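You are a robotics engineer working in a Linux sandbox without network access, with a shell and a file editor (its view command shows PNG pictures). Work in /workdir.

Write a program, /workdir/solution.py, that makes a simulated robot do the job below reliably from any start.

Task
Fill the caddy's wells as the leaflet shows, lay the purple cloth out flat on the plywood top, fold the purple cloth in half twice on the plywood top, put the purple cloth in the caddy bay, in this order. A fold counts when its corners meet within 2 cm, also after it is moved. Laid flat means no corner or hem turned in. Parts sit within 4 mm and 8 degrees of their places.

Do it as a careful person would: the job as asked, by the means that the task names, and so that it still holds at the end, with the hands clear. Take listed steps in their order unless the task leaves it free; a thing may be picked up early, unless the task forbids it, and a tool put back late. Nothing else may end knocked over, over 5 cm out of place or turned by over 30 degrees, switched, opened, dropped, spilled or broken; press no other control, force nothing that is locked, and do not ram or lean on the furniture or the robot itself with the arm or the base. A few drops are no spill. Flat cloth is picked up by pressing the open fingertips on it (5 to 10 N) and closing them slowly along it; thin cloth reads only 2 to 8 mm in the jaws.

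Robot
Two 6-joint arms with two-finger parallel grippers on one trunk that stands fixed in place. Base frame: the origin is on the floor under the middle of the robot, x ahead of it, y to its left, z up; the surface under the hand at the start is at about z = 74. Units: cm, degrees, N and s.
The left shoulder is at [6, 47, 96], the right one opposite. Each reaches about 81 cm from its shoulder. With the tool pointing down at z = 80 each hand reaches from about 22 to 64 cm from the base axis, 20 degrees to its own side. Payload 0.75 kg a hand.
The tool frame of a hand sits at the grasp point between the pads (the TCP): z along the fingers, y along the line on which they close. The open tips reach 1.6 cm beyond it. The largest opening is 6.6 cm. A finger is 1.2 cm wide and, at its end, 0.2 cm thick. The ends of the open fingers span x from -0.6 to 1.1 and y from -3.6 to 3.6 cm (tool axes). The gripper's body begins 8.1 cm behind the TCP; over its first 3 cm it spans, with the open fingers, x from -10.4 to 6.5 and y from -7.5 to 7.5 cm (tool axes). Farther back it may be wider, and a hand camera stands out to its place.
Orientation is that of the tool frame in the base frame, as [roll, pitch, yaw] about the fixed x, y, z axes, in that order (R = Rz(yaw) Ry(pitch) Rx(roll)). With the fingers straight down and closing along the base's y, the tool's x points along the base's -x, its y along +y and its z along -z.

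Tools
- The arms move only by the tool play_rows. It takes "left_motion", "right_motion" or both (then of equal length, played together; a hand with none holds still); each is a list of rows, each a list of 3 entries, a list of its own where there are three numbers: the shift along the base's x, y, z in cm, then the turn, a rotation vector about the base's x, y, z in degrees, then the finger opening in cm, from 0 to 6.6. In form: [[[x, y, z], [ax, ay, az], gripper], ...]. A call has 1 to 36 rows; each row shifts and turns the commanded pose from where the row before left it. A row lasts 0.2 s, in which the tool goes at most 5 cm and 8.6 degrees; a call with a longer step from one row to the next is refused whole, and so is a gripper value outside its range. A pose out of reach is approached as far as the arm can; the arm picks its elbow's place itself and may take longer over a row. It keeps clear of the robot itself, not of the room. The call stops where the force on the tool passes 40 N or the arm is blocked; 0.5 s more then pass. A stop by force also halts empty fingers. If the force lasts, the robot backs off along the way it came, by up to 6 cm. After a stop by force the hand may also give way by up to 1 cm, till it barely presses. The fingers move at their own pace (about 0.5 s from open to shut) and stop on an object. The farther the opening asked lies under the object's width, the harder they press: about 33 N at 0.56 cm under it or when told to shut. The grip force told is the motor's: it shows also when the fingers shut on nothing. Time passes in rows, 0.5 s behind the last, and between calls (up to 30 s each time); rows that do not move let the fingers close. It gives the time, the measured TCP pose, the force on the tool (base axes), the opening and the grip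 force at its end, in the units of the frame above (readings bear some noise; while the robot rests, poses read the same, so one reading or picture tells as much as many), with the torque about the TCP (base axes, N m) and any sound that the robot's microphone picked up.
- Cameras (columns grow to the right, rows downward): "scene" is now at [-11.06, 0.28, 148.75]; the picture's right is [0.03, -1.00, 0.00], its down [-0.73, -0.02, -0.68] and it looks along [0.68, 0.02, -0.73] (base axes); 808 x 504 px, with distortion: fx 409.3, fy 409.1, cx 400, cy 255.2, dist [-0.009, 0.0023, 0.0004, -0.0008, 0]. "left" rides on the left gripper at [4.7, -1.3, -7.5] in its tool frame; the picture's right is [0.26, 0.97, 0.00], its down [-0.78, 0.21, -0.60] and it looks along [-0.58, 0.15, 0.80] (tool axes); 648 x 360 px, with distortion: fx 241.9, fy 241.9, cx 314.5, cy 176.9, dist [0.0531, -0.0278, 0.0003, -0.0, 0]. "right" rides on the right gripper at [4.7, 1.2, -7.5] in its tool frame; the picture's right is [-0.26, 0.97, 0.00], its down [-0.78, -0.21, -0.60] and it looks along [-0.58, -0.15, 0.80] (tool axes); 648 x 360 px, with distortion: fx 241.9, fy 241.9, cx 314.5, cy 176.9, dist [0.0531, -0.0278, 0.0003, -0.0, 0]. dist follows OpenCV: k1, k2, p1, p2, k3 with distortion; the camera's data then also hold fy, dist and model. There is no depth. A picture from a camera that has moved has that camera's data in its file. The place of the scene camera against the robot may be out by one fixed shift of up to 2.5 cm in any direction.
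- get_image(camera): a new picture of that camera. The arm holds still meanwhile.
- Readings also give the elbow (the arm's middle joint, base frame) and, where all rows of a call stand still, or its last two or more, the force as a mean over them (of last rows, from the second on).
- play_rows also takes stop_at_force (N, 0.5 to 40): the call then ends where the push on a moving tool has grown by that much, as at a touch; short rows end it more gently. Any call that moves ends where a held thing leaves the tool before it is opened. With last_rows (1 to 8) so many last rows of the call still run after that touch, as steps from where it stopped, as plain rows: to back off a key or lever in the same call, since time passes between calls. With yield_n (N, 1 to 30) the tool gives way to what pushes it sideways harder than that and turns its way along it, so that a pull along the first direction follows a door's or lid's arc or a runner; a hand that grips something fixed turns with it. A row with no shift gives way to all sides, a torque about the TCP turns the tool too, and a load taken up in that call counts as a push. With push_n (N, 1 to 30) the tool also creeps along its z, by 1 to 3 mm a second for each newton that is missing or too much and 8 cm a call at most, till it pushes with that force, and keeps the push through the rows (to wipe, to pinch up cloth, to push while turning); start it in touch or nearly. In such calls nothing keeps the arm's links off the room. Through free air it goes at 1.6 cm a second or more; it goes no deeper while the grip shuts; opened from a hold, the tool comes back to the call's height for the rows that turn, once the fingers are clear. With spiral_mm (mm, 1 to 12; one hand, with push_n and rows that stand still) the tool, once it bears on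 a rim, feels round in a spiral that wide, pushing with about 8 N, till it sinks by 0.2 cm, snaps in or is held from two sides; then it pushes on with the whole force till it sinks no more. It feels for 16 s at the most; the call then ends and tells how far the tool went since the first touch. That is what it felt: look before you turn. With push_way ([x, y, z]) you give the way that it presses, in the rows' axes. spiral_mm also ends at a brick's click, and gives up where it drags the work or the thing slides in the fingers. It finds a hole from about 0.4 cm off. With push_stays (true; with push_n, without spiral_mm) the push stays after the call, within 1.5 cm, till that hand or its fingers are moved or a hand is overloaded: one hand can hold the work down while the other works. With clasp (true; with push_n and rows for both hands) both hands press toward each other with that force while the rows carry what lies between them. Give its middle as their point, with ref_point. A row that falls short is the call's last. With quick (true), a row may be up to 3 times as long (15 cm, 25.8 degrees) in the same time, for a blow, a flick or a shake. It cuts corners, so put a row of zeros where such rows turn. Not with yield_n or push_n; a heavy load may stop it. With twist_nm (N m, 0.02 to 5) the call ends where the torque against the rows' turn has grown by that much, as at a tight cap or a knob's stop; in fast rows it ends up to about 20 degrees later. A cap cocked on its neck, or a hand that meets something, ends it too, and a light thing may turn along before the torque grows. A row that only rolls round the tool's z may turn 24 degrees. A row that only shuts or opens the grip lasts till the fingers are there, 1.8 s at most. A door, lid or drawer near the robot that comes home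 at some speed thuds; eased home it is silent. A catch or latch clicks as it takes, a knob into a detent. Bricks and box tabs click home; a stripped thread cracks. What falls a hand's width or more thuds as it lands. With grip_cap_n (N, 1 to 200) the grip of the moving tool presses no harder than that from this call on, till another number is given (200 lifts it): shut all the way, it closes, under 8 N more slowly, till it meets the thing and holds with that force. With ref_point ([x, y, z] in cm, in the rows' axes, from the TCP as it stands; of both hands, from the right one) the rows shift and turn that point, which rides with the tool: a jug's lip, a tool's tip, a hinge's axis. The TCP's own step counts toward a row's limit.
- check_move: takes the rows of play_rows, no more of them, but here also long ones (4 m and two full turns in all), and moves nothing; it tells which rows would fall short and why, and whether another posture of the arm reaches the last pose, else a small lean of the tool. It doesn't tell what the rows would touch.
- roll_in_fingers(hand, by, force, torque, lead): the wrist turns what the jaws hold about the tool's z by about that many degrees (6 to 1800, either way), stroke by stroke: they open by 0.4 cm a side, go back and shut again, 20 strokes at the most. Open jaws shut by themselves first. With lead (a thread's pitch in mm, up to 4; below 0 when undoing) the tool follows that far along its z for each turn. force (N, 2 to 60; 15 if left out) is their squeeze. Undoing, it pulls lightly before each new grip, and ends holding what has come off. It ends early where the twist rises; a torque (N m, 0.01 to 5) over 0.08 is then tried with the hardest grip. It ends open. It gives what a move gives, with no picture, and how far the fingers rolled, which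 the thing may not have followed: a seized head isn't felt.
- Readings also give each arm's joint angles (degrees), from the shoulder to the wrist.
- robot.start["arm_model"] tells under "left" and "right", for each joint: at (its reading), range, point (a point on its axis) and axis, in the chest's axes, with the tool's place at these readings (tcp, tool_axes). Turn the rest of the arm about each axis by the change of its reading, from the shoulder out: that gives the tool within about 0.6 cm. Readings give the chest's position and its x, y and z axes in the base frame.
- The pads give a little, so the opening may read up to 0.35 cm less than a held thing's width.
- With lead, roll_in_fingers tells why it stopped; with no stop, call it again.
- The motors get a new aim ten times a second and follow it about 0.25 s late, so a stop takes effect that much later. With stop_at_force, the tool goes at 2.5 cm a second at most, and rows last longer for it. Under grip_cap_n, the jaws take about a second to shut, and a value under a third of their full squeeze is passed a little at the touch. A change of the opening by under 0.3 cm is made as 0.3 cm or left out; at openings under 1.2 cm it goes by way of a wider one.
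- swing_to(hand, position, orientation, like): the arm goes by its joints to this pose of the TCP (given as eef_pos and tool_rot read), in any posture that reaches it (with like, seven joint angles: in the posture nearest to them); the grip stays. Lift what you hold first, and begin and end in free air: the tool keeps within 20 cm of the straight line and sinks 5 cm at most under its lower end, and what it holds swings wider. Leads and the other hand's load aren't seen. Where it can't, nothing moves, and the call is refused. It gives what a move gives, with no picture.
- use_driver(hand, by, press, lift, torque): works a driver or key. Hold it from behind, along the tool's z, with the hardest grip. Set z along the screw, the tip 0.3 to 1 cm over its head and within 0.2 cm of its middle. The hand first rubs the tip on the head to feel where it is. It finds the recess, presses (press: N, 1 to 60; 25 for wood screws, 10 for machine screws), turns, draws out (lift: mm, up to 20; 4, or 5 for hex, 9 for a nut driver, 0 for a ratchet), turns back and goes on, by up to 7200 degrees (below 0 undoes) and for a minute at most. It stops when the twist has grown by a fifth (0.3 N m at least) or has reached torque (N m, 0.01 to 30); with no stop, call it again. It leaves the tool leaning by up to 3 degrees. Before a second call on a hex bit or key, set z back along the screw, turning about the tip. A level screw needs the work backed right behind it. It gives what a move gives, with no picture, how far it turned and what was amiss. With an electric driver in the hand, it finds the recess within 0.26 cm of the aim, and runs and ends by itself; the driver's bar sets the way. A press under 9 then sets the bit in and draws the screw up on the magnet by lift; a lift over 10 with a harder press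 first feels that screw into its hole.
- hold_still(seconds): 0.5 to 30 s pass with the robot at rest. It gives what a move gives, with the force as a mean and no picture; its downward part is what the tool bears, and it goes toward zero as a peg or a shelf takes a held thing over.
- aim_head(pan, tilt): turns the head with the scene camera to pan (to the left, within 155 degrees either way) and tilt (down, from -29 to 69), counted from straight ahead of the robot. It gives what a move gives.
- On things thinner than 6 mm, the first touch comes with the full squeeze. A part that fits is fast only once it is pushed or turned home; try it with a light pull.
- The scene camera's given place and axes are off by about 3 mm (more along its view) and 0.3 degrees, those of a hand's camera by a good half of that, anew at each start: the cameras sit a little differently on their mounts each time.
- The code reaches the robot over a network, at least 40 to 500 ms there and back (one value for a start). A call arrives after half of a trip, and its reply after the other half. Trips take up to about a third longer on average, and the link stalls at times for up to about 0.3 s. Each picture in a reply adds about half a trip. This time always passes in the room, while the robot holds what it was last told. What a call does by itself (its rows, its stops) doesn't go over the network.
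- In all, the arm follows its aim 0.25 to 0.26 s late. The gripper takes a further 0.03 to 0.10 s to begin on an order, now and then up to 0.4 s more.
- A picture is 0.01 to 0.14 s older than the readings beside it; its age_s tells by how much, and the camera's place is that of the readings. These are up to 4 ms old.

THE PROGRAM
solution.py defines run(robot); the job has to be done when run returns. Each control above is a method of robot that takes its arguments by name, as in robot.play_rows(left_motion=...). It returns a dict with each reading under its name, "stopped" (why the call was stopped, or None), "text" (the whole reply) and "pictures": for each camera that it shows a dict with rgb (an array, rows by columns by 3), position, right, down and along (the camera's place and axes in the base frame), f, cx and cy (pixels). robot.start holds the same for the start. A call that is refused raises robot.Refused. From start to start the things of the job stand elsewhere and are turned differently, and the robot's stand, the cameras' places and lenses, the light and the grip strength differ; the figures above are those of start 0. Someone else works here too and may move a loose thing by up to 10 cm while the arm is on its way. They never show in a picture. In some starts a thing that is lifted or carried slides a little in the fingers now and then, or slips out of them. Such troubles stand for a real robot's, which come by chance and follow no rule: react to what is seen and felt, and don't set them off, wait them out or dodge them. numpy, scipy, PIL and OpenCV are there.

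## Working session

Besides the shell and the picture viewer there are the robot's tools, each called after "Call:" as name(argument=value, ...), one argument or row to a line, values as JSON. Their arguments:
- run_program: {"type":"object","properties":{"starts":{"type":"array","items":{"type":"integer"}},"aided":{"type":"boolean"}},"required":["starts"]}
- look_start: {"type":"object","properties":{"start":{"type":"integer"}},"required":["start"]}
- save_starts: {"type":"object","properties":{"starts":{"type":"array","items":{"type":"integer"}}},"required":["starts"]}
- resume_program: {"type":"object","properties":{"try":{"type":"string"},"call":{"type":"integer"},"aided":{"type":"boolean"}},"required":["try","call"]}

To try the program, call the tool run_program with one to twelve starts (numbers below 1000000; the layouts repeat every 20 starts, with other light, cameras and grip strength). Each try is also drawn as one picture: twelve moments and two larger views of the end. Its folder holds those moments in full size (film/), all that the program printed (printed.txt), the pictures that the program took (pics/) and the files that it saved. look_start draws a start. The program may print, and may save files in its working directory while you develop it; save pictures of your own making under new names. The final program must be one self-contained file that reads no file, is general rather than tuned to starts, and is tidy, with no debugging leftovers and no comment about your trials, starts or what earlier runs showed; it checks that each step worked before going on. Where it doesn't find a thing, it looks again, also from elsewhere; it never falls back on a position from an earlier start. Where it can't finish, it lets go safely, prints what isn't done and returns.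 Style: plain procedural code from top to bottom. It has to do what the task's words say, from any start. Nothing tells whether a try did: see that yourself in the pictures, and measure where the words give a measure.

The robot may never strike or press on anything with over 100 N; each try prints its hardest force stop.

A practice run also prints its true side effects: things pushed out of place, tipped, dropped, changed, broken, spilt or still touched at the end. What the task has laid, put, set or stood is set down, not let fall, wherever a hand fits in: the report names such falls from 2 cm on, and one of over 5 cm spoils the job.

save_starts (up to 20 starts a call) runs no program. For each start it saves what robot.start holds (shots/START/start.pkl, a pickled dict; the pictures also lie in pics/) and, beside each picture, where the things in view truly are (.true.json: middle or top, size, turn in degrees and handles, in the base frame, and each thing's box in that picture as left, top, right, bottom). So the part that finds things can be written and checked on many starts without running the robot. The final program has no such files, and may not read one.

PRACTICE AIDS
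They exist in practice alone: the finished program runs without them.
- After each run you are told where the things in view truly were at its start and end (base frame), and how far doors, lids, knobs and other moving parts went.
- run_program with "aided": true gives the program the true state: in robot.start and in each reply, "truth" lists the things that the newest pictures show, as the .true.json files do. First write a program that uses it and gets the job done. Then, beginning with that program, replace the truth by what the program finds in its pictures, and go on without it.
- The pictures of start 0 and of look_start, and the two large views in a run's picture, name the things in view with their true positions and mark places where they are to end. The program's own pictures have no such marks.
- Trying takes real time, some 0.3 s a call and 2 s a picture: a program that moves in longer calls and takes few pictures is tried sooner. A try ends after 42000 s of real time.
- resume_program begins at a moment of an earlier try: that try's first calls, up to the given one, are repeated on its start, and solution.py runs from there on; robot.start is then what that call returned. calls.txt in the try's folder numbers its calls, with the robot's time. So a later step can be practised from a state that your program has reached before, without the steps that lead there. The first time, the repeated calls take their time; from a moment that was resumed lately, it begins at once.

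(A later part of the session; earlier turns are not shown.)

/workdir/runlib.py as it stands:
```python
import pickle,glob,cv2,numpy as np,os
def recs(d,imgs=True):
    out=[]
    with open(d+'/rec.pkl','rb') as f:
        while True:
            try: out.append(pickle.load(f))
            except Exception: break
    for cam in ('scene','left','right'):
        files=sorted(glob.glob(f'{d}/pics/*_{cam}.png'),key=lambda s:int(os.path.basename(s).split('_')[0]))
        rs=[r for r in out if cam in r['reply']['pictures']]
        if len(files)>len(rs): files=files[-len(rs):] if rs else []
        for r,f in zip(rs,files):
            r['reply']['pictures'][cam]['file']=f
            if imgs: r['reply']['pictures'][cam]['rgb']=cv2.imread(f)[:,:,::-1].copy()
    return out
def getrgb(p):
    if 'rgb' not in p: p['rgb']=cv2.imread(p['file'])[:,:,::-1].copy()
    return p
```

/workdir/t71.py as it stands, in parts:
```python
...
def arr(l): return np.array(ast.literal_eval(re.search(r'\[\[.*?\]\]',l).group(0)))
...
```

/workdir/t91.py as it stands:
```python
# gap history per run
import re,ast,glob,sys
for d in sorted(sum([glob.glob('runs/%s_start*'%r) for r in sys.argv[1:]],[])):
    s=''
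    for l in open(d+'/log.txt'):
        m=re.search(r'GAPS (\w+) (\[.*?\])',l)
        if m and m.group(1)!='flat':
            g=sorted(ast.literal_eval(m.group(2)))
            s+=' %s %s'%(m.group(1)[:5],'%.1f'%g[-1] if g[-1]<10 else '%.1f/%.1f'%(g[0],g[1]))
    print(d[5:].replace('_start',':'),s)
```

```bash
cd /workdir && cat > t107.py <<'EOF'
# t107.py batch... : tool attitudes and flare in fold 1
import re,ast,glob,sys,numpy as np
from runlib import *
from scipy.spatial.transform import Rotation as Ro
rows=[]
for b in sys.argv[1:]:
  for d in sorted(glob.glob('runs/%s_start*'%b)):
    L=open(d+'/log.txt').read().split('\n');R=None;S={}
    for l in L:
        m=re.search(r'^\[(\d+) .*FLAPS (tent 1|hang 1|laid 1) (left|right) tip (\[.*?\]) hold (\S+) (\w)(\[.*?\]) (\w)(\[.*?\])',l)
        if m and (m[2],m[3]) not in S: S[m[2],m[3]]=(int(m[1]),np.array(ast.literal_eval(m[4])),{m[6]:np.array(ast.literal_eval(m[7])),m[8]:np.array(ast.literal_eval(m[9]))})
    if ('laid 1','right') not in S: continue
    R=recs(d,False);o=d[14:]
    span=[np.linalg.norm(S[st,'left'][1]-S[st,'right'][1]) for st in('tent 1','hang 1')]
    for h in('left','right'):
        t=S['tent 1',h][2];near,far=sorted(t,key=lambda k:t[k][0])
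        rots=[Ro.from_euler('xyz',R[S[st,h][0]]['reply'][h+'_tool_rot'],degrees=True) for st in('tent 1','hang 1')]
        rv=(rots[1]*rots[0].inv()).as_rotvec(degrees=True)
        az=np.degrees(np.arctan2(*(rots[0].as_matrix()[1::-1,1])))
        H=S['hang 1',h][2]
        o+=' | %s z0 %s close %4.0f turn %-15s near %+.1f far %+.1f'%(h[0],rots[0].as_matrix()[:2,2].round(1),az,rv.round(0).astype(int),H[near][0],H[far][0]) if h=='right' else ' L turn %-14s near %+.1f far %+.1f'%(rv.round(0).astype(int),H[near][0],H[far][0])
    rows.append((H[far][0]-H[near][0],o+' span %+.1f dz %+.1f'%(span[1]-span[0],S['hang 1','right'][1][2]-S['hang 1','left'][1][2])))
for f,o in sorted(rows): print('%.1f'%f,o)
EOF
python3 t107.py 041 044 045
```

```text
0.1 141 L turn [ 0 -1  8]     near -2.1 far -1.0 | r z0 [0.1 0.3] close  179 turn [ 17 -17   8]   near +0.2 far +0.3 span -0.2 dz +0.3
0.1 143 L turn [1 0 2]        near -2.0 far -2.0 | r z0 [-0.   0.5] close  179 turn [ 40 -30   0]   near +2.4 far +2.5 span +0.2 dz +1.1
0.2 161 L turn [ 1 -1  1]     near -0.9 far -0.6 | r z0 [0.  0.6] close -175 turn [ 14 -12  -1]   near +2.2 far +2.4 span +0.2 dz +0.0
0.2 155 L turn [ 1 -1 -2]     near -2.2 far -2.0 | r z0 [ 0.1 -0.1] close -172 turn [ 19 -16  -2]   near +1.6 far +1.8 span +0.6 dz -2.2
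0.2 115 L turn [ 0 -1  4]     near -0.9 far -0.7 | r z0 [0.1 0. ] close -178 turn [ 13 -13   2]   near -1.1 far -0.9 span +0.8 dz -1.5
0.5 152 L turn [-1 -1  1]     near +2.1 far +2.1 | r z0 [0.  0.1] close  177 turn [10 -9  2]      near -0.5 far -0.0 span +0.3 dz -1.5
0.7 153 L turn [-1  0 -3]     near -1.3 far -1.2 | r z0 [-0.   0.1] close -176 turn [ 16 -14  -1]   near +1.6 far +2.3 span +0.3 dz -0.8
0.7 145 L turn [-2 -1 -2]     near -1.3 far +0.1 | r z0 [0.1 0.5] close  178 turn [ 30 -23   0]   near +2.0 far +2.7 span -0.4 dz -0.6
0.9 148 L turn [-1 -1 -3]     near -1.0 far -0.9 | r z0 [0.1 0.5] close  172 turn [ 16 -10  -3]   near +0.6 far +1.5 span +0.1 dz +0.0
0.9 160 L turn [ 1 -1  6]     near -3.7 far -0.9 | r z0 [0.  0.1] close  176 turn [ 19 -18   6]   near -2.1 far -1.2 span +0.9 dz -1.1
1.1 156 L turn [ 0 -1 -1]     near -0.1 far +0.3 | r z0 [0.1 0.4] close  179 turn [ 22 -16   0]   near +0.6 far +1.7 span +0.0 dz -0.6
1.2 101 L turn [0 0 0]        near +0.4 far +1.3 | r z0 [0.1 0.5] close -176 turn [ 16 -13   1]   near -2.5 far -1.3 span +0.3 dz -0.1
1.2 149 L turn [ 0  0 -1]     near -0.9 far -0.5 | r z0 [0.1 0.5] close  175 turn [ 18 -11  -1]   near +0.4 far +1.6 span +0.1 dz +0.0
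1.3 116 L turn [ 0 -1 -1]     near -1.6 far -0.4 | r z0 [0.  0.4] close -175 turn [ 26 -18   1]   near +1.8 far +3.1 span +0.1 dz -0.9
1.4 162 L turn [-1  0 -4]     near -1.6 far -0.8 | r z0 [0.1 0.6] close  171 turn [ 37 -25  -2]   near +1.9 far +3.3 span +0.2 dz +0.5
1.6 146 L turn [ 0 -1  6]     near -1.6 far -1.5 | r z0 [ 0. -0.] close  180 turn [ 12 -13   6]   near -0.8 far +0.8 span -0.1 dz -0.5
1.7 109 L turn [ 0 -1 -2]     near -1.0 far -0.7 | r z0 [0.2 0.5] close  167 turn [ 17 -12  -1]   near -0.4 far +1.3 span -0.0 dz -0.3
1.8 159 L turn [-1 -1  3]     near -1.4 far -0.6 | r z0 [0.  0.6] close  180 turn [ 24 -18   5]   near +0.4 far +2.2 span -0.1 dz -0.5
2.0 163 L turn [ 1 -1  7]     near -1.2 far -0.9 | r z0 [0.  0.3] close  175 turn [ 26 -22   6]   near +0.6 far +2.6 span -0.2 dz -0.4
2.1 103 L turn [ 0 -1  2]     near -2.1 far -0.7 | r z0 [-0.   0.3] close -178 turn [ 30 -23  -1]   near +1.9 far +4.0 span +0.2 dz -0.9
2.1 147 L turn [-1 -1  0]     near -1.5 far -0.9 | r z0 [-0.1  0.4] close -171 turn [ 33 -22   3]   near -0.3 far +1.8 span +0.2 dz -0.1
2.4 157 L turn [ 1 -2 -4]     near -2.6 far -1.8 | r z0 [-0.   0.5] close  178 turn [ 13 -11  -5]   near -0.8 far +1.6 span +0.3 dz -1.0
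2.5 140 L turn [ 0 -1  7]     near -1.7 far -2.3 | r z0 [0.1 0.2] close  174 turn [ 19 -18   7]   near -1.1 far +1.4 span -0.2 dz -0.8
2.9 144 L turn [0 0 0]        near -1.2 far -0.4 | r z0 [0.1 0.5] close  176 turn [ 19 -14   2]   near -0.9 far +2.0 span +0.2 dz -0.5
3.0 142 L turn [-1 -1 -1]     near -1.5 far -1.2 | r z0 [0.1 0.6] close  170 turn [ 35 -26   1]   near +0.9 far +3.9 span -0.1 dz -0.1
3.1 113 L turn [-1 -1  3]     near -1.1 far +0.0 | r z0 [0. 0.] close  178 turn [ 13 -13   4]   near +0.4 far +3.5 span +0.0 dz -0.1
3.5 119 L turn [-1  0  0]     near -0.8 far -0.6 | r z0 [0.  0.5] close -178 turn [ 24 -17   1]   near -2.4 far +1.1 span +0.2 dz +0.2
4.0 107 L turn [-1 -1 -1]     near +0.0 far +0.0 | r z0 [0.  0.3] close  173 turn [ 30 -21   2]   near -2.8 far +1.2 span -0.3 dz -1.0
4.4 150 L turn [-1 -1  4]     near -1.3 far +0.6 | r z0 [0.  0.3] close  178 turn [ 19 -17   4]   near -1.2 far +3.2 span -0.4 dz -0.8
4.6 154 L turn [-1 -1 -3]     near -1.3 far -1.2 | r z0 [0.  0.6] close  174 turn [ 20 -13  -2]   near -0.5 far +4.1 span +0.5 dz -0.5
5.3 158 L turn [ 0 -1  0]     near -1.2 far -1.1 | r z0 [-0.   0.2] close -180 turn [ 19 -16   0]   near -3.9 far +1.4 span +0.1 dz -0.3
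```

```bash
cd /workdir && python3 t91.py 041 044 045 | cut -c1-220; cat t95.py | head -30
```

```text
041:101  fold1 0.4/0.7 shove 0.4/0.6 fold2 2.7 turne 2.7 turne 2.8 shove 2.7 shove 2.6 bay 2.1 end 2.1
041:102  end 3.7/9.3
041:103  fold1 1.0/1.1 shove 1.0/1.4 fold2 1.6 turne 1.6 turne 1.6 shove 1.8 shove 1.7 bay 1.7 end 1.7
041:107  fold1 0.7/2.3 shove 0.6/2.3 shove 0.7/2.1 fold2 1.9 turne 1.6 turne 1.6 shove 1.7 bay 0.8 end 0.8
041:108  end 7.8/9.1
041:109  fold1 0.7/0.9 shove 0.7/1.0 shove 0.8/1.1 fold2 1.1 turne 1.2 turne 1.2 shove 1.2 shove 1.1 bay 1.2 end 1.2
041:111  end 2.8/8.1
041:112  fold1 28.9/28.9 fold2 28.9/28.9 end 24.1/26.2
041:113  fold1 0.5/0.5 shove 0.6/1.1 fold2 0.8 turne 0.9 turne 0.9 shove 1.3 bay 1.0 end 1.0
041:115  fold1 0.5/2.2 shove 0.4/2.1 fold2 2.1 turne 2.3 turne 2.3 shove 2.3 shove 2.2 bay 3.1 end 3.1
041:116  fold1 0.5/0.6 shove 0.5/0.7 fold2 0.8 turne 0.7 turne 0.7 shove 0.8 shove 0.7 bay 0.8 end 0.8
041:119  fold1 0.4/0.5 shove 0.4/0.5 fold2 1.5 turne 1.4 turne 1.3 shove 1.3 shove 1.3 bay 0.8 end 0.8
044:140  fold1 0.3/1.9 shove 0.4/1.8 shove 0.4/1.9 shove 0.4/2.2 fold2 2.1 turne 2.3 turne 2.4 shove 2.5 bay 2.5 end 2.5
044:141  fold1 0.3/0.9 fold2 0.3/0.9 fold1 0.5/1.5 fold2 0.5/1.5 fold1 0.6/1.0 shove 0.6/1.5 shove 0.5/1.5 fold2 1.1 turne 1.0 turne 1.0 shove 1.1 shove 1.0 bay 1.4 end 1.4
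044:142  fold1 0.7/1.3 shove 0.7/1.3 fold2 1.3 turne 1.2 turne 1.2 shove 1.3 bay 1.5 end 1.5
044:143  fold1 0.4/1.2 shove 0.4/1.2 fold2 1.4 turne 1.3 turne 1.2 shove 1.2 shove 1.4 bay 1.1 end 1.1
044:144  fold1 0.7/0.9 shove 0.8/0.9 fold2 1.7 turne 1.6 turne 1.6 shove 1.7 shove 1.6 bay 1.3 end 1.3
044:145  fold1 0.5/2.5 shove 0.6/2.4 fold2 2.3 turne 2.2 turne 2.2 shove 2.3 bay 2.1 bay 2.1 end 2.1
044:146  fold1 0.3/0.7 shove 0.3/0.6 fold2 1.0 turne 0.9 turne 0.9 shove 1.1 shove 1.2 bay 1.1 bay 1.4 end 1.4
044:147  fold1 0.5/0.8 shove 0.5/1.1 fold2 1.6 turne 1.6 turne 1.5 shove 1.6 shove 1.5 bay 0.9 end 0.9
044:148  fold1 0.4/0.8 shove 0.4/0.7 fold2 1.3 turne 1.3 turne 1.2 shove 1.3 bay 1.0 end 1.0
044:149  fold1 0.8/0.8 shove 0.8/1.0 fold2 0.9 turne 1.3 turne 1.5 shove 2.0 shove 2.0 bay 2.2 end 2.2
044:150  fold1 0.3/1.6 shove 0.2/1.6 fold2 1.5 turne 1.5 turne 1.3 shove 1.2 shove 1.6 bay 1.2 end 1.2
044:151  end 5.7/17.9
045:152  surve 28.5/29.1 fold1 0.8/0.9 shove 0.8/0.8 fold2 1.4 turne 1.3 turne 1.3 shove 1.4 shove 1.4 bay 1.0 end 1.0
045:153  surve 28.8/29.1 fold1 0.3/0.5 shove 0.4/0.7 fold2 0.9 turne 1.2 turne 1.0 shove 1.2 bay 1.3 end 1.3
045:154  surve 29.1/29.4 surve 28.6/28.9 fold1 0.7/2.6 shove 0.9/2.6 fold2 2.7 turne 2.8 turne 3.0 shove 3.2 bay 3.7 end 3.7
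045:155  surve 29.1/29.2 fold1 0.2/2.0 shove 0.2/2.2 fold2 2.5 turne 2.3 turne 2.1 shove 2.1 bay 2.6 end 2.6
045:156  surve 28.9/29.2 fold1 0.6/0.6 shove 0.6/0.7 fold2 0.9 turne 0.9 turne 0.8 shove 1.4 shove 1.3 bay 1.3 end 1.3
045:157  surve 28.5/28.9 fold1 0.3/0.7 shove 0.2/0.7 fold2 3.1 turne 3.1 turne 3.2 shove 3.7 bay 3.4 end 3.4
045:158  surve 29.1/29.2 fold1 0.6/2.5 shove 0.7/2.5 shove 0.7/2.4 fold2 3.2 turne 3.1 turne 3.1 shove 3.0 bay 2.5 end 2.5
045:159  surve 28.8/29.1 fold1 0.5/0.5 shove 0.5/0.5 fold2 1.4 turne 1.3 turne 1.2 shove 1.3 shove 2.0 bay 1.8 end 1.8
045:160  surve 28.9/29.0 surve 28.9/29.0 surve 28.6/28.7 fold1 0.6/0.7 shove 0.6/1.1 fold2 1.7 turne 1.5 turne 1.6 shove 2.5 shove 2.1 bay 1.9 end 1.9
045:161  surve 29.2/29.5 fold1 0.5/0.8 shove 0.4/0.7 fold2 1.2 turne 0.9 turne 0.9 shove 0.9 shove 0.8 bay 0.8 end 0.8
045:162  surve 29.3/29.5 fold1 0.4/1.0 shove 0.4/1.0 fold2 1.1 turne 0.8 turne 0.8 shove 1.0 shove 0.9 bay 0.8 end 0.8
045:163  surve 28.5/29.2 fold1 0.4/0.7 shove 0.4/1.1 fold2 1.4 turne 1.4 turne 1.3 shove 1.3 bay 2.5 end 2.5
# offsets of the layers in the packet (outward x = hems side, outward y = open end), by stage
import re,ast,glob,sys,numpy as np
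from t71 import arr
out={}
for d in sorted(sum([glob.glob('runs/%s_start*'%r) for r in sys.argv[1:]],[])):
    try: L=open(d+'/log.txt').read().split('\n')
    except: continue
    st={}
    for l in L:
        if 'GAPS flat' in l:
            c=arr(l);m=c.mean(0);pos={('F' if c[i,0]>m[0] else 'N')+('L' if c[i,1]>m[1] else 'R'):i for i in range(4)};st={}
        elif 'GAPS fold2' in l: st['f2']=arr(l)
        elif 'GAPS end' in l: st['end']=arr(l)
    if len(st)==2 and len(pos)==4 and np.ptp(st['end'],axis=0).max()<5 and np.ptp(st['f2'],axis=0).max()<5:
        row=[]
        for k,s in (('f2',[1,-1,1]),('end',[-1,1,1])):
            c=st[k][[pos[p] for p in ('NR','FR','FL','NL')]]*s; c=c-c[:2].mean(0); out.setdefault(k,[]).append(c)
            row.append(' '.join('%4.1f,%4.1f,%4.1f|'%tuple(p) for p in c[[0,2,3]]))
        print(d[5:].replace('_start',':'),'ABCD'[pos['NL']],row[0],' => ',row[1],'%.1f'%max(np.linalg.norm(a-b) for a in c for b in c))
for k,v in out.items(): print(k,np.mean(v,0).round(2).tolist(),np.std(v,0).round(2).tolist())
```

```bash
cd /workdir && python3 t95.py 041 044 045 | cut -c1-220
```

```text
041:101 A -0.1,-0.1,-0.1| -1.3,-2.2, 0.2|  0.0,-0.4, 0.2|  =>   0.0,-0.2,-0.0| -0.7,-1.9, 0.4|  0.6,-1.1, 0.8| 2.1
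041:103 B -0.4, 0.1,-0.1|  0.4, 1.3,-0.6| -0.2, 0.5, 0.2|  =>  -0.4, 0.2, 0.0|  0.4, 0.2,-0.1|  0.1,-1.1, 0.8| 1.7
041:107 A -0.1,-0.3,-0.2| -0.1, 1.2, 0.3| -0.9, 1.3, 0.3|  =>  -0.2,-0.2,-0.0|  0.1, 0.4, 0.5| -0.4, 0.2, 0.5| 0.8
041:109 B -0.3, 0.1,-0.1|  0.6, 0.7, 0.2| -0.2, 0.4, 0.4|  =>  -0.4, 0.1,-0.1|  0.6, 0.0, 0.4|  0.1,-0.8, 0.6| 1.2
041:113 B -0.3, 0.0,-0.1|  0.1, 0.4, 0.1| -0.3, 0.1, 0.5|  =>  -0.2, 0.0,-0.0|  0.2,-0.1, 0.2| -0.0,-0.8, 0.5| 1.0
041:115 D  0.0, 0.1,-0.1|  0.5, 0.2, 0.5| -0.9,-1.4, 0.5|  =>  -0.2, 0.2, 0.0|  0.6,-0.3, 0.5| -0.6,-2.8, 0.5| 3.1
041:116 C -0.2, 0.0,-0.1|  0.2, 0.7, 0.1| -0.2, 0.5, 0.3|  =>  -0.1, 0.0,-0.0|  0.4,-0.0, 0.2|  0.2,-0.5, 0.5| 0.8
041:119 A -0.2,-0.0,-0.1| -0.2, 1.3,-0.1| -0.6, 1.4, 0.1|  =>  -0.2,-0.1,-0.0|  0.0, 0.7, 0.2| -0.1, 0.3, 0.4| 0.8
044:140 B -0.1, 0.0,-0.1| -0.4, 0.4, 0.4| -1.5,-1.4, 0.4|  =>  -0.1,-0.1,-0.1| -0.4, 0.1, 0.4| -1.1,-2.1, 0.4| 2.5
044:141 C -0.2,-0.2,-0.1| -0.0, 0.9,-0.1| -0.4, 0.6, 0.6|  =>  -0.1,-0.1,-0.3|  0.1, 0.4, 0.9| -0.4, 0.0, 0.9| 1.4
044:142 B -0.3, 0.3,-0.4|  0.1, 0.9, 0.3| -0.3, 0.2, 0.4|  =>  -0.4, 0.3,-0.2|  0.6, 0.0, 0.5|  0.2,-0.7, 0.6| 1.5
044:143 A -0.6, 0.0, 0.0|  0.3, 0.9, 0.5|  0.0, 1.0, 0.6|  =>  -0.6, 0.1, 0.0|  0.1, 0.3, 0.6|  0.1,-0.1, 0.6| 1.1
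044:144 A -0.2,-0.2,-0.2|  0.1, 1.4, 0.1| -0.3, 1.2, 0.3|  =>  -0.2,-0.3,-0.2|  0.2, 0.8, 0.4|  0.2, 0.3, 0.5| 1.3
044:145 A -1.2, 0.2, 0.0|  0.4, 1.0, 0.1|  0.1, 0.6, 1.0|  =>  -1.0, 0.3, 0.0|  0.2, 0.1, 0.3|  0.1,-0.9, 0.8| 2.1
044:146 D -0.1,-0.1,-0.1|  0.1, 0.4, 0.7| -0.5,-0.1, 0.7|  =>  -0.1, 0.0,-0.1|  0.1,-0.1, 0.7| -0.0,-1.1, 0.8| 1.4
044:147 B -0.0, 0.0,-0.1|  0.3, 1.5, 0.0| -0.5, 1.5, 0.3|  =>  -0.1, 0.0,-0.0|  0.7, 0.4, 0.2|  0.5,-0.2, 0.5| 0.9
044:148 C -0.1,-0.1,-0.1|  0.8, 0.8, 0.1|  0.5, 0.6, 0.4|  =>  -0.0,-0.1,-0.0|  0.9, 0.0, 0.2|  0.7,-0.4, 0.5| 1.0
044:149 B -0.1, 0.2,-0.1|  0.0, 0.7, 0.1| -0.5, 0.2, 0.4|  =>  -0.2, 0.0,-0.0|  0.6,-0.5, 0.2|  0.8,-1.9, 0.5| 2.2
044:150 B -0.0,-0.1,-0.1| -0.1, 0.6, 0.0| -1.0, 0.7, 0.8|  =>  -0.1,-0.1,-0.0| -0.1,-0.1, 0.2| -0.3,-0.8, 0.9| 1.2
045:152 A -0.4,-0.3, 0.0|  0.3, 0.7, 0.7| -0.1, 0.8, 0.7|  =>  -0.4,-0.1, 0.0|  0.4, 0.2, 0.6|  0.2,-0.2, 0.7| 1.0
045:153 B -0.1, 0.0,-0.1|  0.0, 0.8, 0.3| -0.4, 0.5, 0.4|  =>  -0.2, 0.0,-0.1|  0.1, 0.2, 0.3|  0.4,-1.0, 0.4| 1.3
045:154 B  1.4,-0.1,-0.1|  0.9, 0.1, 0.3|  0.4,-0.1, 0.8|  =>   1.2, 0.0, 0.0|  1.8,-0.8, 0.4|  1.9,-1.8, 0.5| 3.7
045:155 C  0.1,-0.1,-0.1| -1.3,-0.6, 1.2| -0.2, 1.2, 2.0|  =>   0.1,-0.1,-0.1| -1.8,-1.5, 1.1|  0.2,-0.0, 1.9| 2.6
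045:156 D  0.0, 0.1,-0.1|  0.0, 0.9, 0.2| -0.6, 0.6, 0.4|  =>  -0.1, 0.0,-0.1|  0.1,-0.4, 0.3| -0.3,-1.2, 0.4| 1.3
045:157 A -0.1, 0.0,-0.2| -0.9,-1.2, 2.1| -0.2,-0.3, 2.9|  =>  -0.1, 0.0,-0.2| -0.7,-2.0, 2.0|  0.1,-1.3, 2.9| 3.4
045:158 A -0.9,-0.9, 0.0|  0.9, 1.8, 0.4|  0.4, 1.9, 0.6|  =>  -0.9,-0.8,-0.2|  0.8, 0.9, 0.4|  0.8, 0.5, 0.5| 2.5
045:159 A -0.1,-0.0,-0.1|  0.5, 0.5, 0.5|  0.1, 0.2, 1.2|  =>  -0.2,-0.1,-0.1|  0.6,-0.2, 0.6|  0.7,-0.8, 1.2| 1.8
045:160 D -0.1, 0.2,-0.1| -0.2, 0.2, 0.5| -0.8,-0.1, 1.4|  =>  -0.2, 0.2, 0.0| -0.1,-0.6, 0.6| -0.5,-1.3, 1.2| 1.9
045:161 A -0.2, 0.0,-0.1|  0.0, 0.8, 0.2| -0.4, 0.9, 0.5|  =>  -0.2, 0.0,-0.1|  0.1,-0.2, 0.2|  0.1,-0.5, 0.4| 0.8
045:162 A -0.2,-0.0,-0.1| -0.6, 0.6, 0.0| -0.9, 0.6, 0.3|  =>  -0.1,-0.1,-0.1| -0.3,-0.1, 0.2| -0.1,-0.4, 0.6| 0.8
045:163 B -0.1, 0.0,-0.1|  0.4, 1.2, 0.3|  0.2, 0.5, 0.9|  =>  -0.1, 0.1,-0.1|  1.3,-0.4, 0.3|  1.4,-1.6, 0.9| 2.5
f2 [[-0.18, -0.04, -0.1], [0.18, 0.04, 0.1], [0.05, 0.61, 0.32], [-0.33, 0.46, 0.67]] [[0.37, 0.21, 0.07], [0.37, 0.21, 0.07], [0.53, 0.78, 0.44], [0.44, 0.72, 0.55]]
end [[-0.19, -0.03, -0.08], [0.19, 0.03, 0.08], [0.23, -0.14, 0.45], [0.18, -0.78, 0.75]] [[0.35, 0.19, 0.07], [0.35, 0.19, 0.07], [0.63, 0.66, 0.37], [0.57, 0.75, 0.51]]
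```

```bash
cd /workdir && cat > t108.py <<'EOF'
# stage-wise creep of the two upper layers (y outward at the open end; x outward at the hems' side; z)
import re,ast,glob,sys,numpy as np
from t71 import arr
out={}
for d in sorted(sum([glob.glob('runs/%s_start*'%r) for r in sys.argv[1:]],[])):
    L=open(d+'/log.txt').read().split('\n');st={};pos={}
    for l in L:
        if 'GAPS flat' in l:
            c=arr(l);m=c.mean(0);pos={('F' if c[i,0]>m[0] else 'N')+('L' if c[i,1]>m[1] else 'R'):i for i in range(4)};st={}
        elif 'GAPS fold2' in l: st['f2']=arr(l)*[1,-1,1]
        elif 'f2' in st:
            if 'GAPS turned' in l:
                if 't1' not in st: st['t1']=arr(l)[:,[1,0,2]]*[1,1,1]
                else: st['t2']=arr(l)*[-1,1,1]
            elif 'GAPS shoved' in l: st['sh']=arr(l)*[-1,1,1]
            elif 'GAPS bay' in l and 'bay' not in st: st['bay']=arr(l)*[-1,1,1]
            m=re.search(r'FLAPS (shut|hung 3|landed 3|laid 3) left.*?A(\[.*?\]) B(\[.*?\]) C(\[.*?\]) D(\[.*?\])',l)
            if m: st[m[1]]=np.array([ast.literal_eval(m[k]) for k in (2,3,4,5)])*[-1,1,1]
    keys=('f2','t1','t2','sh','shut','laid 3','bay')
    if all(k in st for k in keys) and len(pos)==4 and np.ptp(st['f2'],axis=0).max()<5:
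        row=''
        for k in keys:
            c=st[k][[pos[p] for p in ('NR','FR','FL','NL')]]; c=c-c[:2].mean(0); out.setdefault(k,[]).append(c[2:])
            row+=' %s %+.1f,%+.1f'%(k[:4],c[3,0],c[3,1])
        print(d[14:],row)
for k,v in out.items(): print(k,np.mean(v,0).round(2).tolist(),np.std(v,0).round(2).tolist())
EOF
python3 t108.py 041 044 045
```

```text
101  f2 +0.0,-0.4 t1 +0.1,-0.9 t2 +0.2,-1.0 sh +0.3,-0.5 shut +0.6,-0.6 laid +0.5,-1.1 bay +0.6,-1.1
103  f2 -0.2,+0.5 t1 -0.2,+0.5 t2 -0.2,+0.5 sh -0.4,+0.5 shut -0.3,+0.4 laid +0.3,-1.1 bay +0.1,-1.1
107  f2 -0.9,+1.3 t1 -0.5,+1.2 t2 -0.5,+1.2 sh -0.6,+1.2 shut -0.7,+1.2 laid -0.2,+0.0 bay -0.4,+0.2
109  f2 -0.2,+0.4 t1 -0.1,+0.3 t2 +0.0,+0.3 sh +0.0,+0.3 shut +0.0,+0.1 laid +0.3,-0.5 bay +0.1,-0.8
113  f2 -0.3,+0.1 t1 -0.3,+0.0 t2 -0.3,+0.0 sh -0.3,+0.1 shut -0.3,-0.2 laid -0.3,-2.2 bay -0.0,-0.8
115  f2 -0.9,-1.4 t1 -1.1,-1.4 t2 -1.1,-1.5 sh -0.9,-1.5 shut -1.0,-1.6 laid -0.2,-2.5 bay -0.6,-2.8
116  f2 -0.2,+0.5 t1 -0.0,+0.4 t2 +0.1,+0.3 sh +0.1,+0.2 shut +0.2,-0.1 laid +0.5,-0.9 bay +0.2,-0.5
119  f2 -0.6,+1.4 t1 -0.2,+1.3 t2 -0.2,+1.2 sh -0.3,+1.1 shut -0.6,+1.1 laid +0.0,-0.1 bay -0.1,+0.3
140  f2 -1.5,-1.4 t1 -1.9,-1.0 t2 -1.9,-1.2 sh -1.7,-1.2 shut -1.5,-1.8 laid -0.8,-2.2 bay -1.1,-2.1
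141  f2 -0.4,+0.6 t1 -0.1,+0.6 t2 -0.1,+0.6 sh -0.2,+0.5 shut -0.2,+0.5 laid -0.2,+0.2 bay -0.4,+0.0
142  f2 -0.3,+0.2 t1 -0.5,+0.2 t2 -0.2,+0.0 sh -0.3,+0.0 shut -0.1,-0.7 laid +0.7,-1.5 bay +0.2,-0.7
143  f2 +0.0,+1.0 t1 +0.2,+0.3 t2 +0.2,+0.4 sh +0.2,+0.5 shut +0.3,+0.2 laid +1.2,-1.4 bay +0.1,-0.1
144  f2 -0.3,+1.2 t1 +0.0,+1.0 t2 +0.1,+0.9 sh +0.1,+0.9 shut -0.1,+0.9 laid +0.1,+0.1 bay +0.2,+0.3
145  f2 +0.1,+0.6 t1 +0.2,+0.4 t2 +0.1,+0.3 sh +0.2,+0.5 shut +0.3,+0.0 laid +2.1,-1.4 bay +0.2,-0.9
146  f2 -0.5,-0.1 t1 -0.5,-0.1 t2 -0.5,-0.2 sh -0.5,-0.2 shut -0.3,-0.3 laid -0.2,-0.9 bay -0.1,-0.6
147  f2 -0.5,+1.5 t1 -0.3,+1.5 t2 -0.2,+1.2 sh -0.4,+1.3 shut -0.3,+1.1 laid +1.0,-0.3 bay +0.5,-0.2
148  f2 +0.5,+0.6 t1 +0.8,+0.3 t2 +0.7,+0.2 sh +0.8,+0.5 shut +0.8,+0.4 laid +1.0,-0.5 bay +0.7,-0.4
149  f2 -0.5,+0.2 t1 -0.2,-0.7 t2 +0.1,-1.1 sh +0.1,-0.9 shut +0.5,-1.2 laid +1.2,-1.8 bay +0.8,-1.9
150  f2 -1.0,+0.7 t1 -0.9,+0.6 t2 -0.7,+0.5 sh -0.6,+0.6 shut -0.5,+0.1 laid +0.1,-2.0 bay -0.3,-0.8
152  f2 -0.1,+0.8 t1 +0.2,+0.6 t2 +0.2,+0.5 sh +0.3,+0.5 shut +0.2,+0.6 laid +0.5,-1.1 bay +0.2,-0.2
153  f2 -0.4,+0.5 t1 +0.2,-0.5 t2 +0.2,-0.6 sh +0.3,-0.5 shut +0.3,-0.6 laid +0.4,-0.7 bay +0.4,-1.0
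154  f2 +0.4,-0.1 t1 +1.2,-0.9 t2 +1.0,-1.4 sh +1.2,-1.0 shut +1.5,-1.1 laid +1.9,-1.5 bay +1.9,-1.8
155  f2 -0.2,+1.2 t1 +0.0,+1.2 t2 +0.2,+1.0 sh +0.0,+1.0 shut -0.2,+0.8 laid +0.1,-1.6 bay +0.2,-0.0
156  f2 -0.6,+0.6 t1 -0.5,+0.5 t2 -0.5,+0.5 sh -0.6,+0.4 shut -0.5,+0.2 laid +0.2,-1.1 bay -0.3,-1.2
157  f2 -0.2,-0.3 t1 -0.2,-0.5 t2 -0.1,-0.5 sh -0.0,-0.0 shut +0.1,-0.6 laid +0.5,-2.5 bay +0.1,-1.3
158  f2 +0.4,+1.9 t1 +0.8,+1.6 t2 +0.9,+1.5 sh +0.7,+1.6 shut +0.5,+1.6 laid +0.7,+0.2 bay +0.8,+0.5
159  f2 +0.1,+0.2 t1 +0.4,-0.0 t2 +0.5,-0.2 sh +0.6,+0.2 shut +0.9,-0.3 laid +1.3,-1.4 bay +0.7,-0.8
160  f2 -0.8,-0.1 t1 -0.7,+0.0 t2 -0.6,-0.1 sh -0.5,+0.1 shut -0.5,-0.2 laid +0.2,-2.4 bay -0.5,-1.3
161  f2 -0.4,+0.9 t1 -0.1,+0.8 t2 -0.1,+0.7 sh -0.1,+0.6 shut -0.2,+0.6 laid +0.4,-0.7 bay +0.1,-0.5
162  f2 -0.9,+0.6 t1 -0.5,+0.5 t2 -0.5,+0.4 sh -0.4,+0.4 shut -0.5,-0.1 laid +0.2,-1.1 bay -0.1,-0.4
163  f2 +0.2,+0.5 t1 +0.5,+0.0 t2 +0.5,+0.0 sh +0.5,+0.2 shut +0.5,+0.1 laid +1.8,-1.2 bay +1.4,-1.6
f2 [[0.05, 0.61, 0.32], [-0.33, 0.46, 0.67]] [[0.53, 0.78, 0.44], [0.44, 0.72, 0.55]]
t1 [[0.18, 0.55, 0.33], [-0.13, 0.27, 0.67]] [[0.62, 0.71, 0.43], [0.58, 0.75, 0.54]]
t2 [[0.18, 0.47, 0.33], [-0.1, 0.14, 0.68]] [[0.61, 0.72, 0.42], [0.56, 0.78, 0.53]]
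sh [[0.13, 0.55, 0.41], [-0.07, 0.24, 0.91]] [[0.53, 0.67, 0.63], [0.55, 0.72, 0.65]]
shut [[0.06, 0.46, 0.62], [-0.04, 0.01, 1.28]] [[0.56, 0.74, 0.6], [0.59, 0.8, 0.63]]
laid 3 [[0.5, -0.38, 0.94], [0.49, -1.14, 1.46]] [[0.65, 0.81, 0.54], [0.66, 0.79, 0.92]]
bay [[0.23, -0.14, 0.46], [0.18, -0.76, 0.74]] [[0.63, 0.66, 0.38], [0.58, 0.75, 0.51]]
```

```bash
cd /workdir && cat src/ORDER && wc -l src/*.py && cat mk.sh
```

```text
base camera colours caddy items room partsee motion calib grasp fill clothsee touch flatten fold packet main
   190 src/base.py
   159 src/caddy.py
    76 src/calib.py
   139 src/camera.py
   148 src/clothsee.py
    47 src/colours.py
   146 src/dev.py
   377 src/fill.py
   432 src/flatten.py
    89 src/fold.py
   140 src/grasp.py
   127 src/items.py
    73 src/main.py
   283 src/motion.py
   288 src/packet.py
   216 src/partsee.py
   151 src/room.py
   160 src/touch.py
  3241 total
#!/bin/sh
# mk.sh exp.py : dev build
cd /workdir
cat $(for m in $(cat src/ORDER); do echo src/$m.py; done) src/dev.py "$@" > solution.py && python3 -m py_compile solution.py && wc -l solution.py
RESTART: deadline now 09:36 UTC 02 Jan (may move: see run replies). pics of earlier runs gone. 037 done
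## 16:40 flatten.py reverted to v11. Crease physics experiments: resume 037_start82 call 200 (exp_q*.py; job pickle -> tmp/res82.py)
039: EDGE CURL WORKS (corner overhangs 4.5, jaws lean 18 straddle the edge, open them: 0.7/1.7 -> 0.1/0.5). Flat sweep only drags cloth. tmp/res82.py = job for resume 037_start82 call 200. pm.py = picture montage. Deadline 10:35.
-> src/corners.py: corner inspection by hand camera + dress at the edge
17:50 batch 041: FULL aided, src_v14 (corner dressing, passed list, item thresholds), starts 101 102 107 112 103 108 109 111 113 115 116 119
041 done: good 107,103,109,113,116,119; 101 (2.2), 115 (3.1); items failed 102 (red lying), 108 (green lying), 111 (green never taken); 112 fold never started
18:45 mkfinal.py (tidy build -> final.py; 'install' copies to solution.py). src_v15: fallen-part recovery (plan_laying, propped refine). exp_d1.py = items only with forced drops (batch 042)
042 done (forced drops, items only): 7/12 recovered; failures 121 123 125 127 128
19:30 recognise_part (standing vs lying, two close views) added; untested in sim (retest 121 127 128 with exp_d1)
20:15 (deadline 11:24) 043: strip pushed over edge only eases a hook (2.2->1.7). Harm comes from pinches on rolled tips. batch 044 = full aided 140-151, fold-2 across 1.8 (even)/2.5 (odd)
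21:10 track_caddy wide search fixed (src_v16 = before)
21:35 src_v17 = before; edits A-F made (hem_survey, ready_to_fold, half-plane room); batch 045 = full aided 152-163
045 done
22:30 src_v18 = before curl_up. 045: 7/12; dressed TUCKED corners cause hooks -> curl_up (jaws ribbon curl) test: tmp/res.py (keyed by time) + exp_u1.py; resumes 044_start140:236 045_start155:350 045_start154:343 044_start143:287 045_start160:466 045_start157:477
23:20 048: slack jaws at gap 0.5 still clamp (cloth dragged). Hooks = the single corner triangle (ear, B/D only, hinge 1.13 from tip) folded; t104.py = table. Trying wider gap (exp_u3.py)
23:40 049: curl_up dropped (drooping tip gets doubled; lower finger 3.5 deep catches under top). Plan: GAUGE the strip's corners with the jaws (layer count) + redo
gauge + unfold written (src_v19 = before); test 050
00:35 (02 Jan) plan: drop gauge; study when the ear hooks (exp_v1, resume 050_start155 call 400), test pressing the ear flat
```

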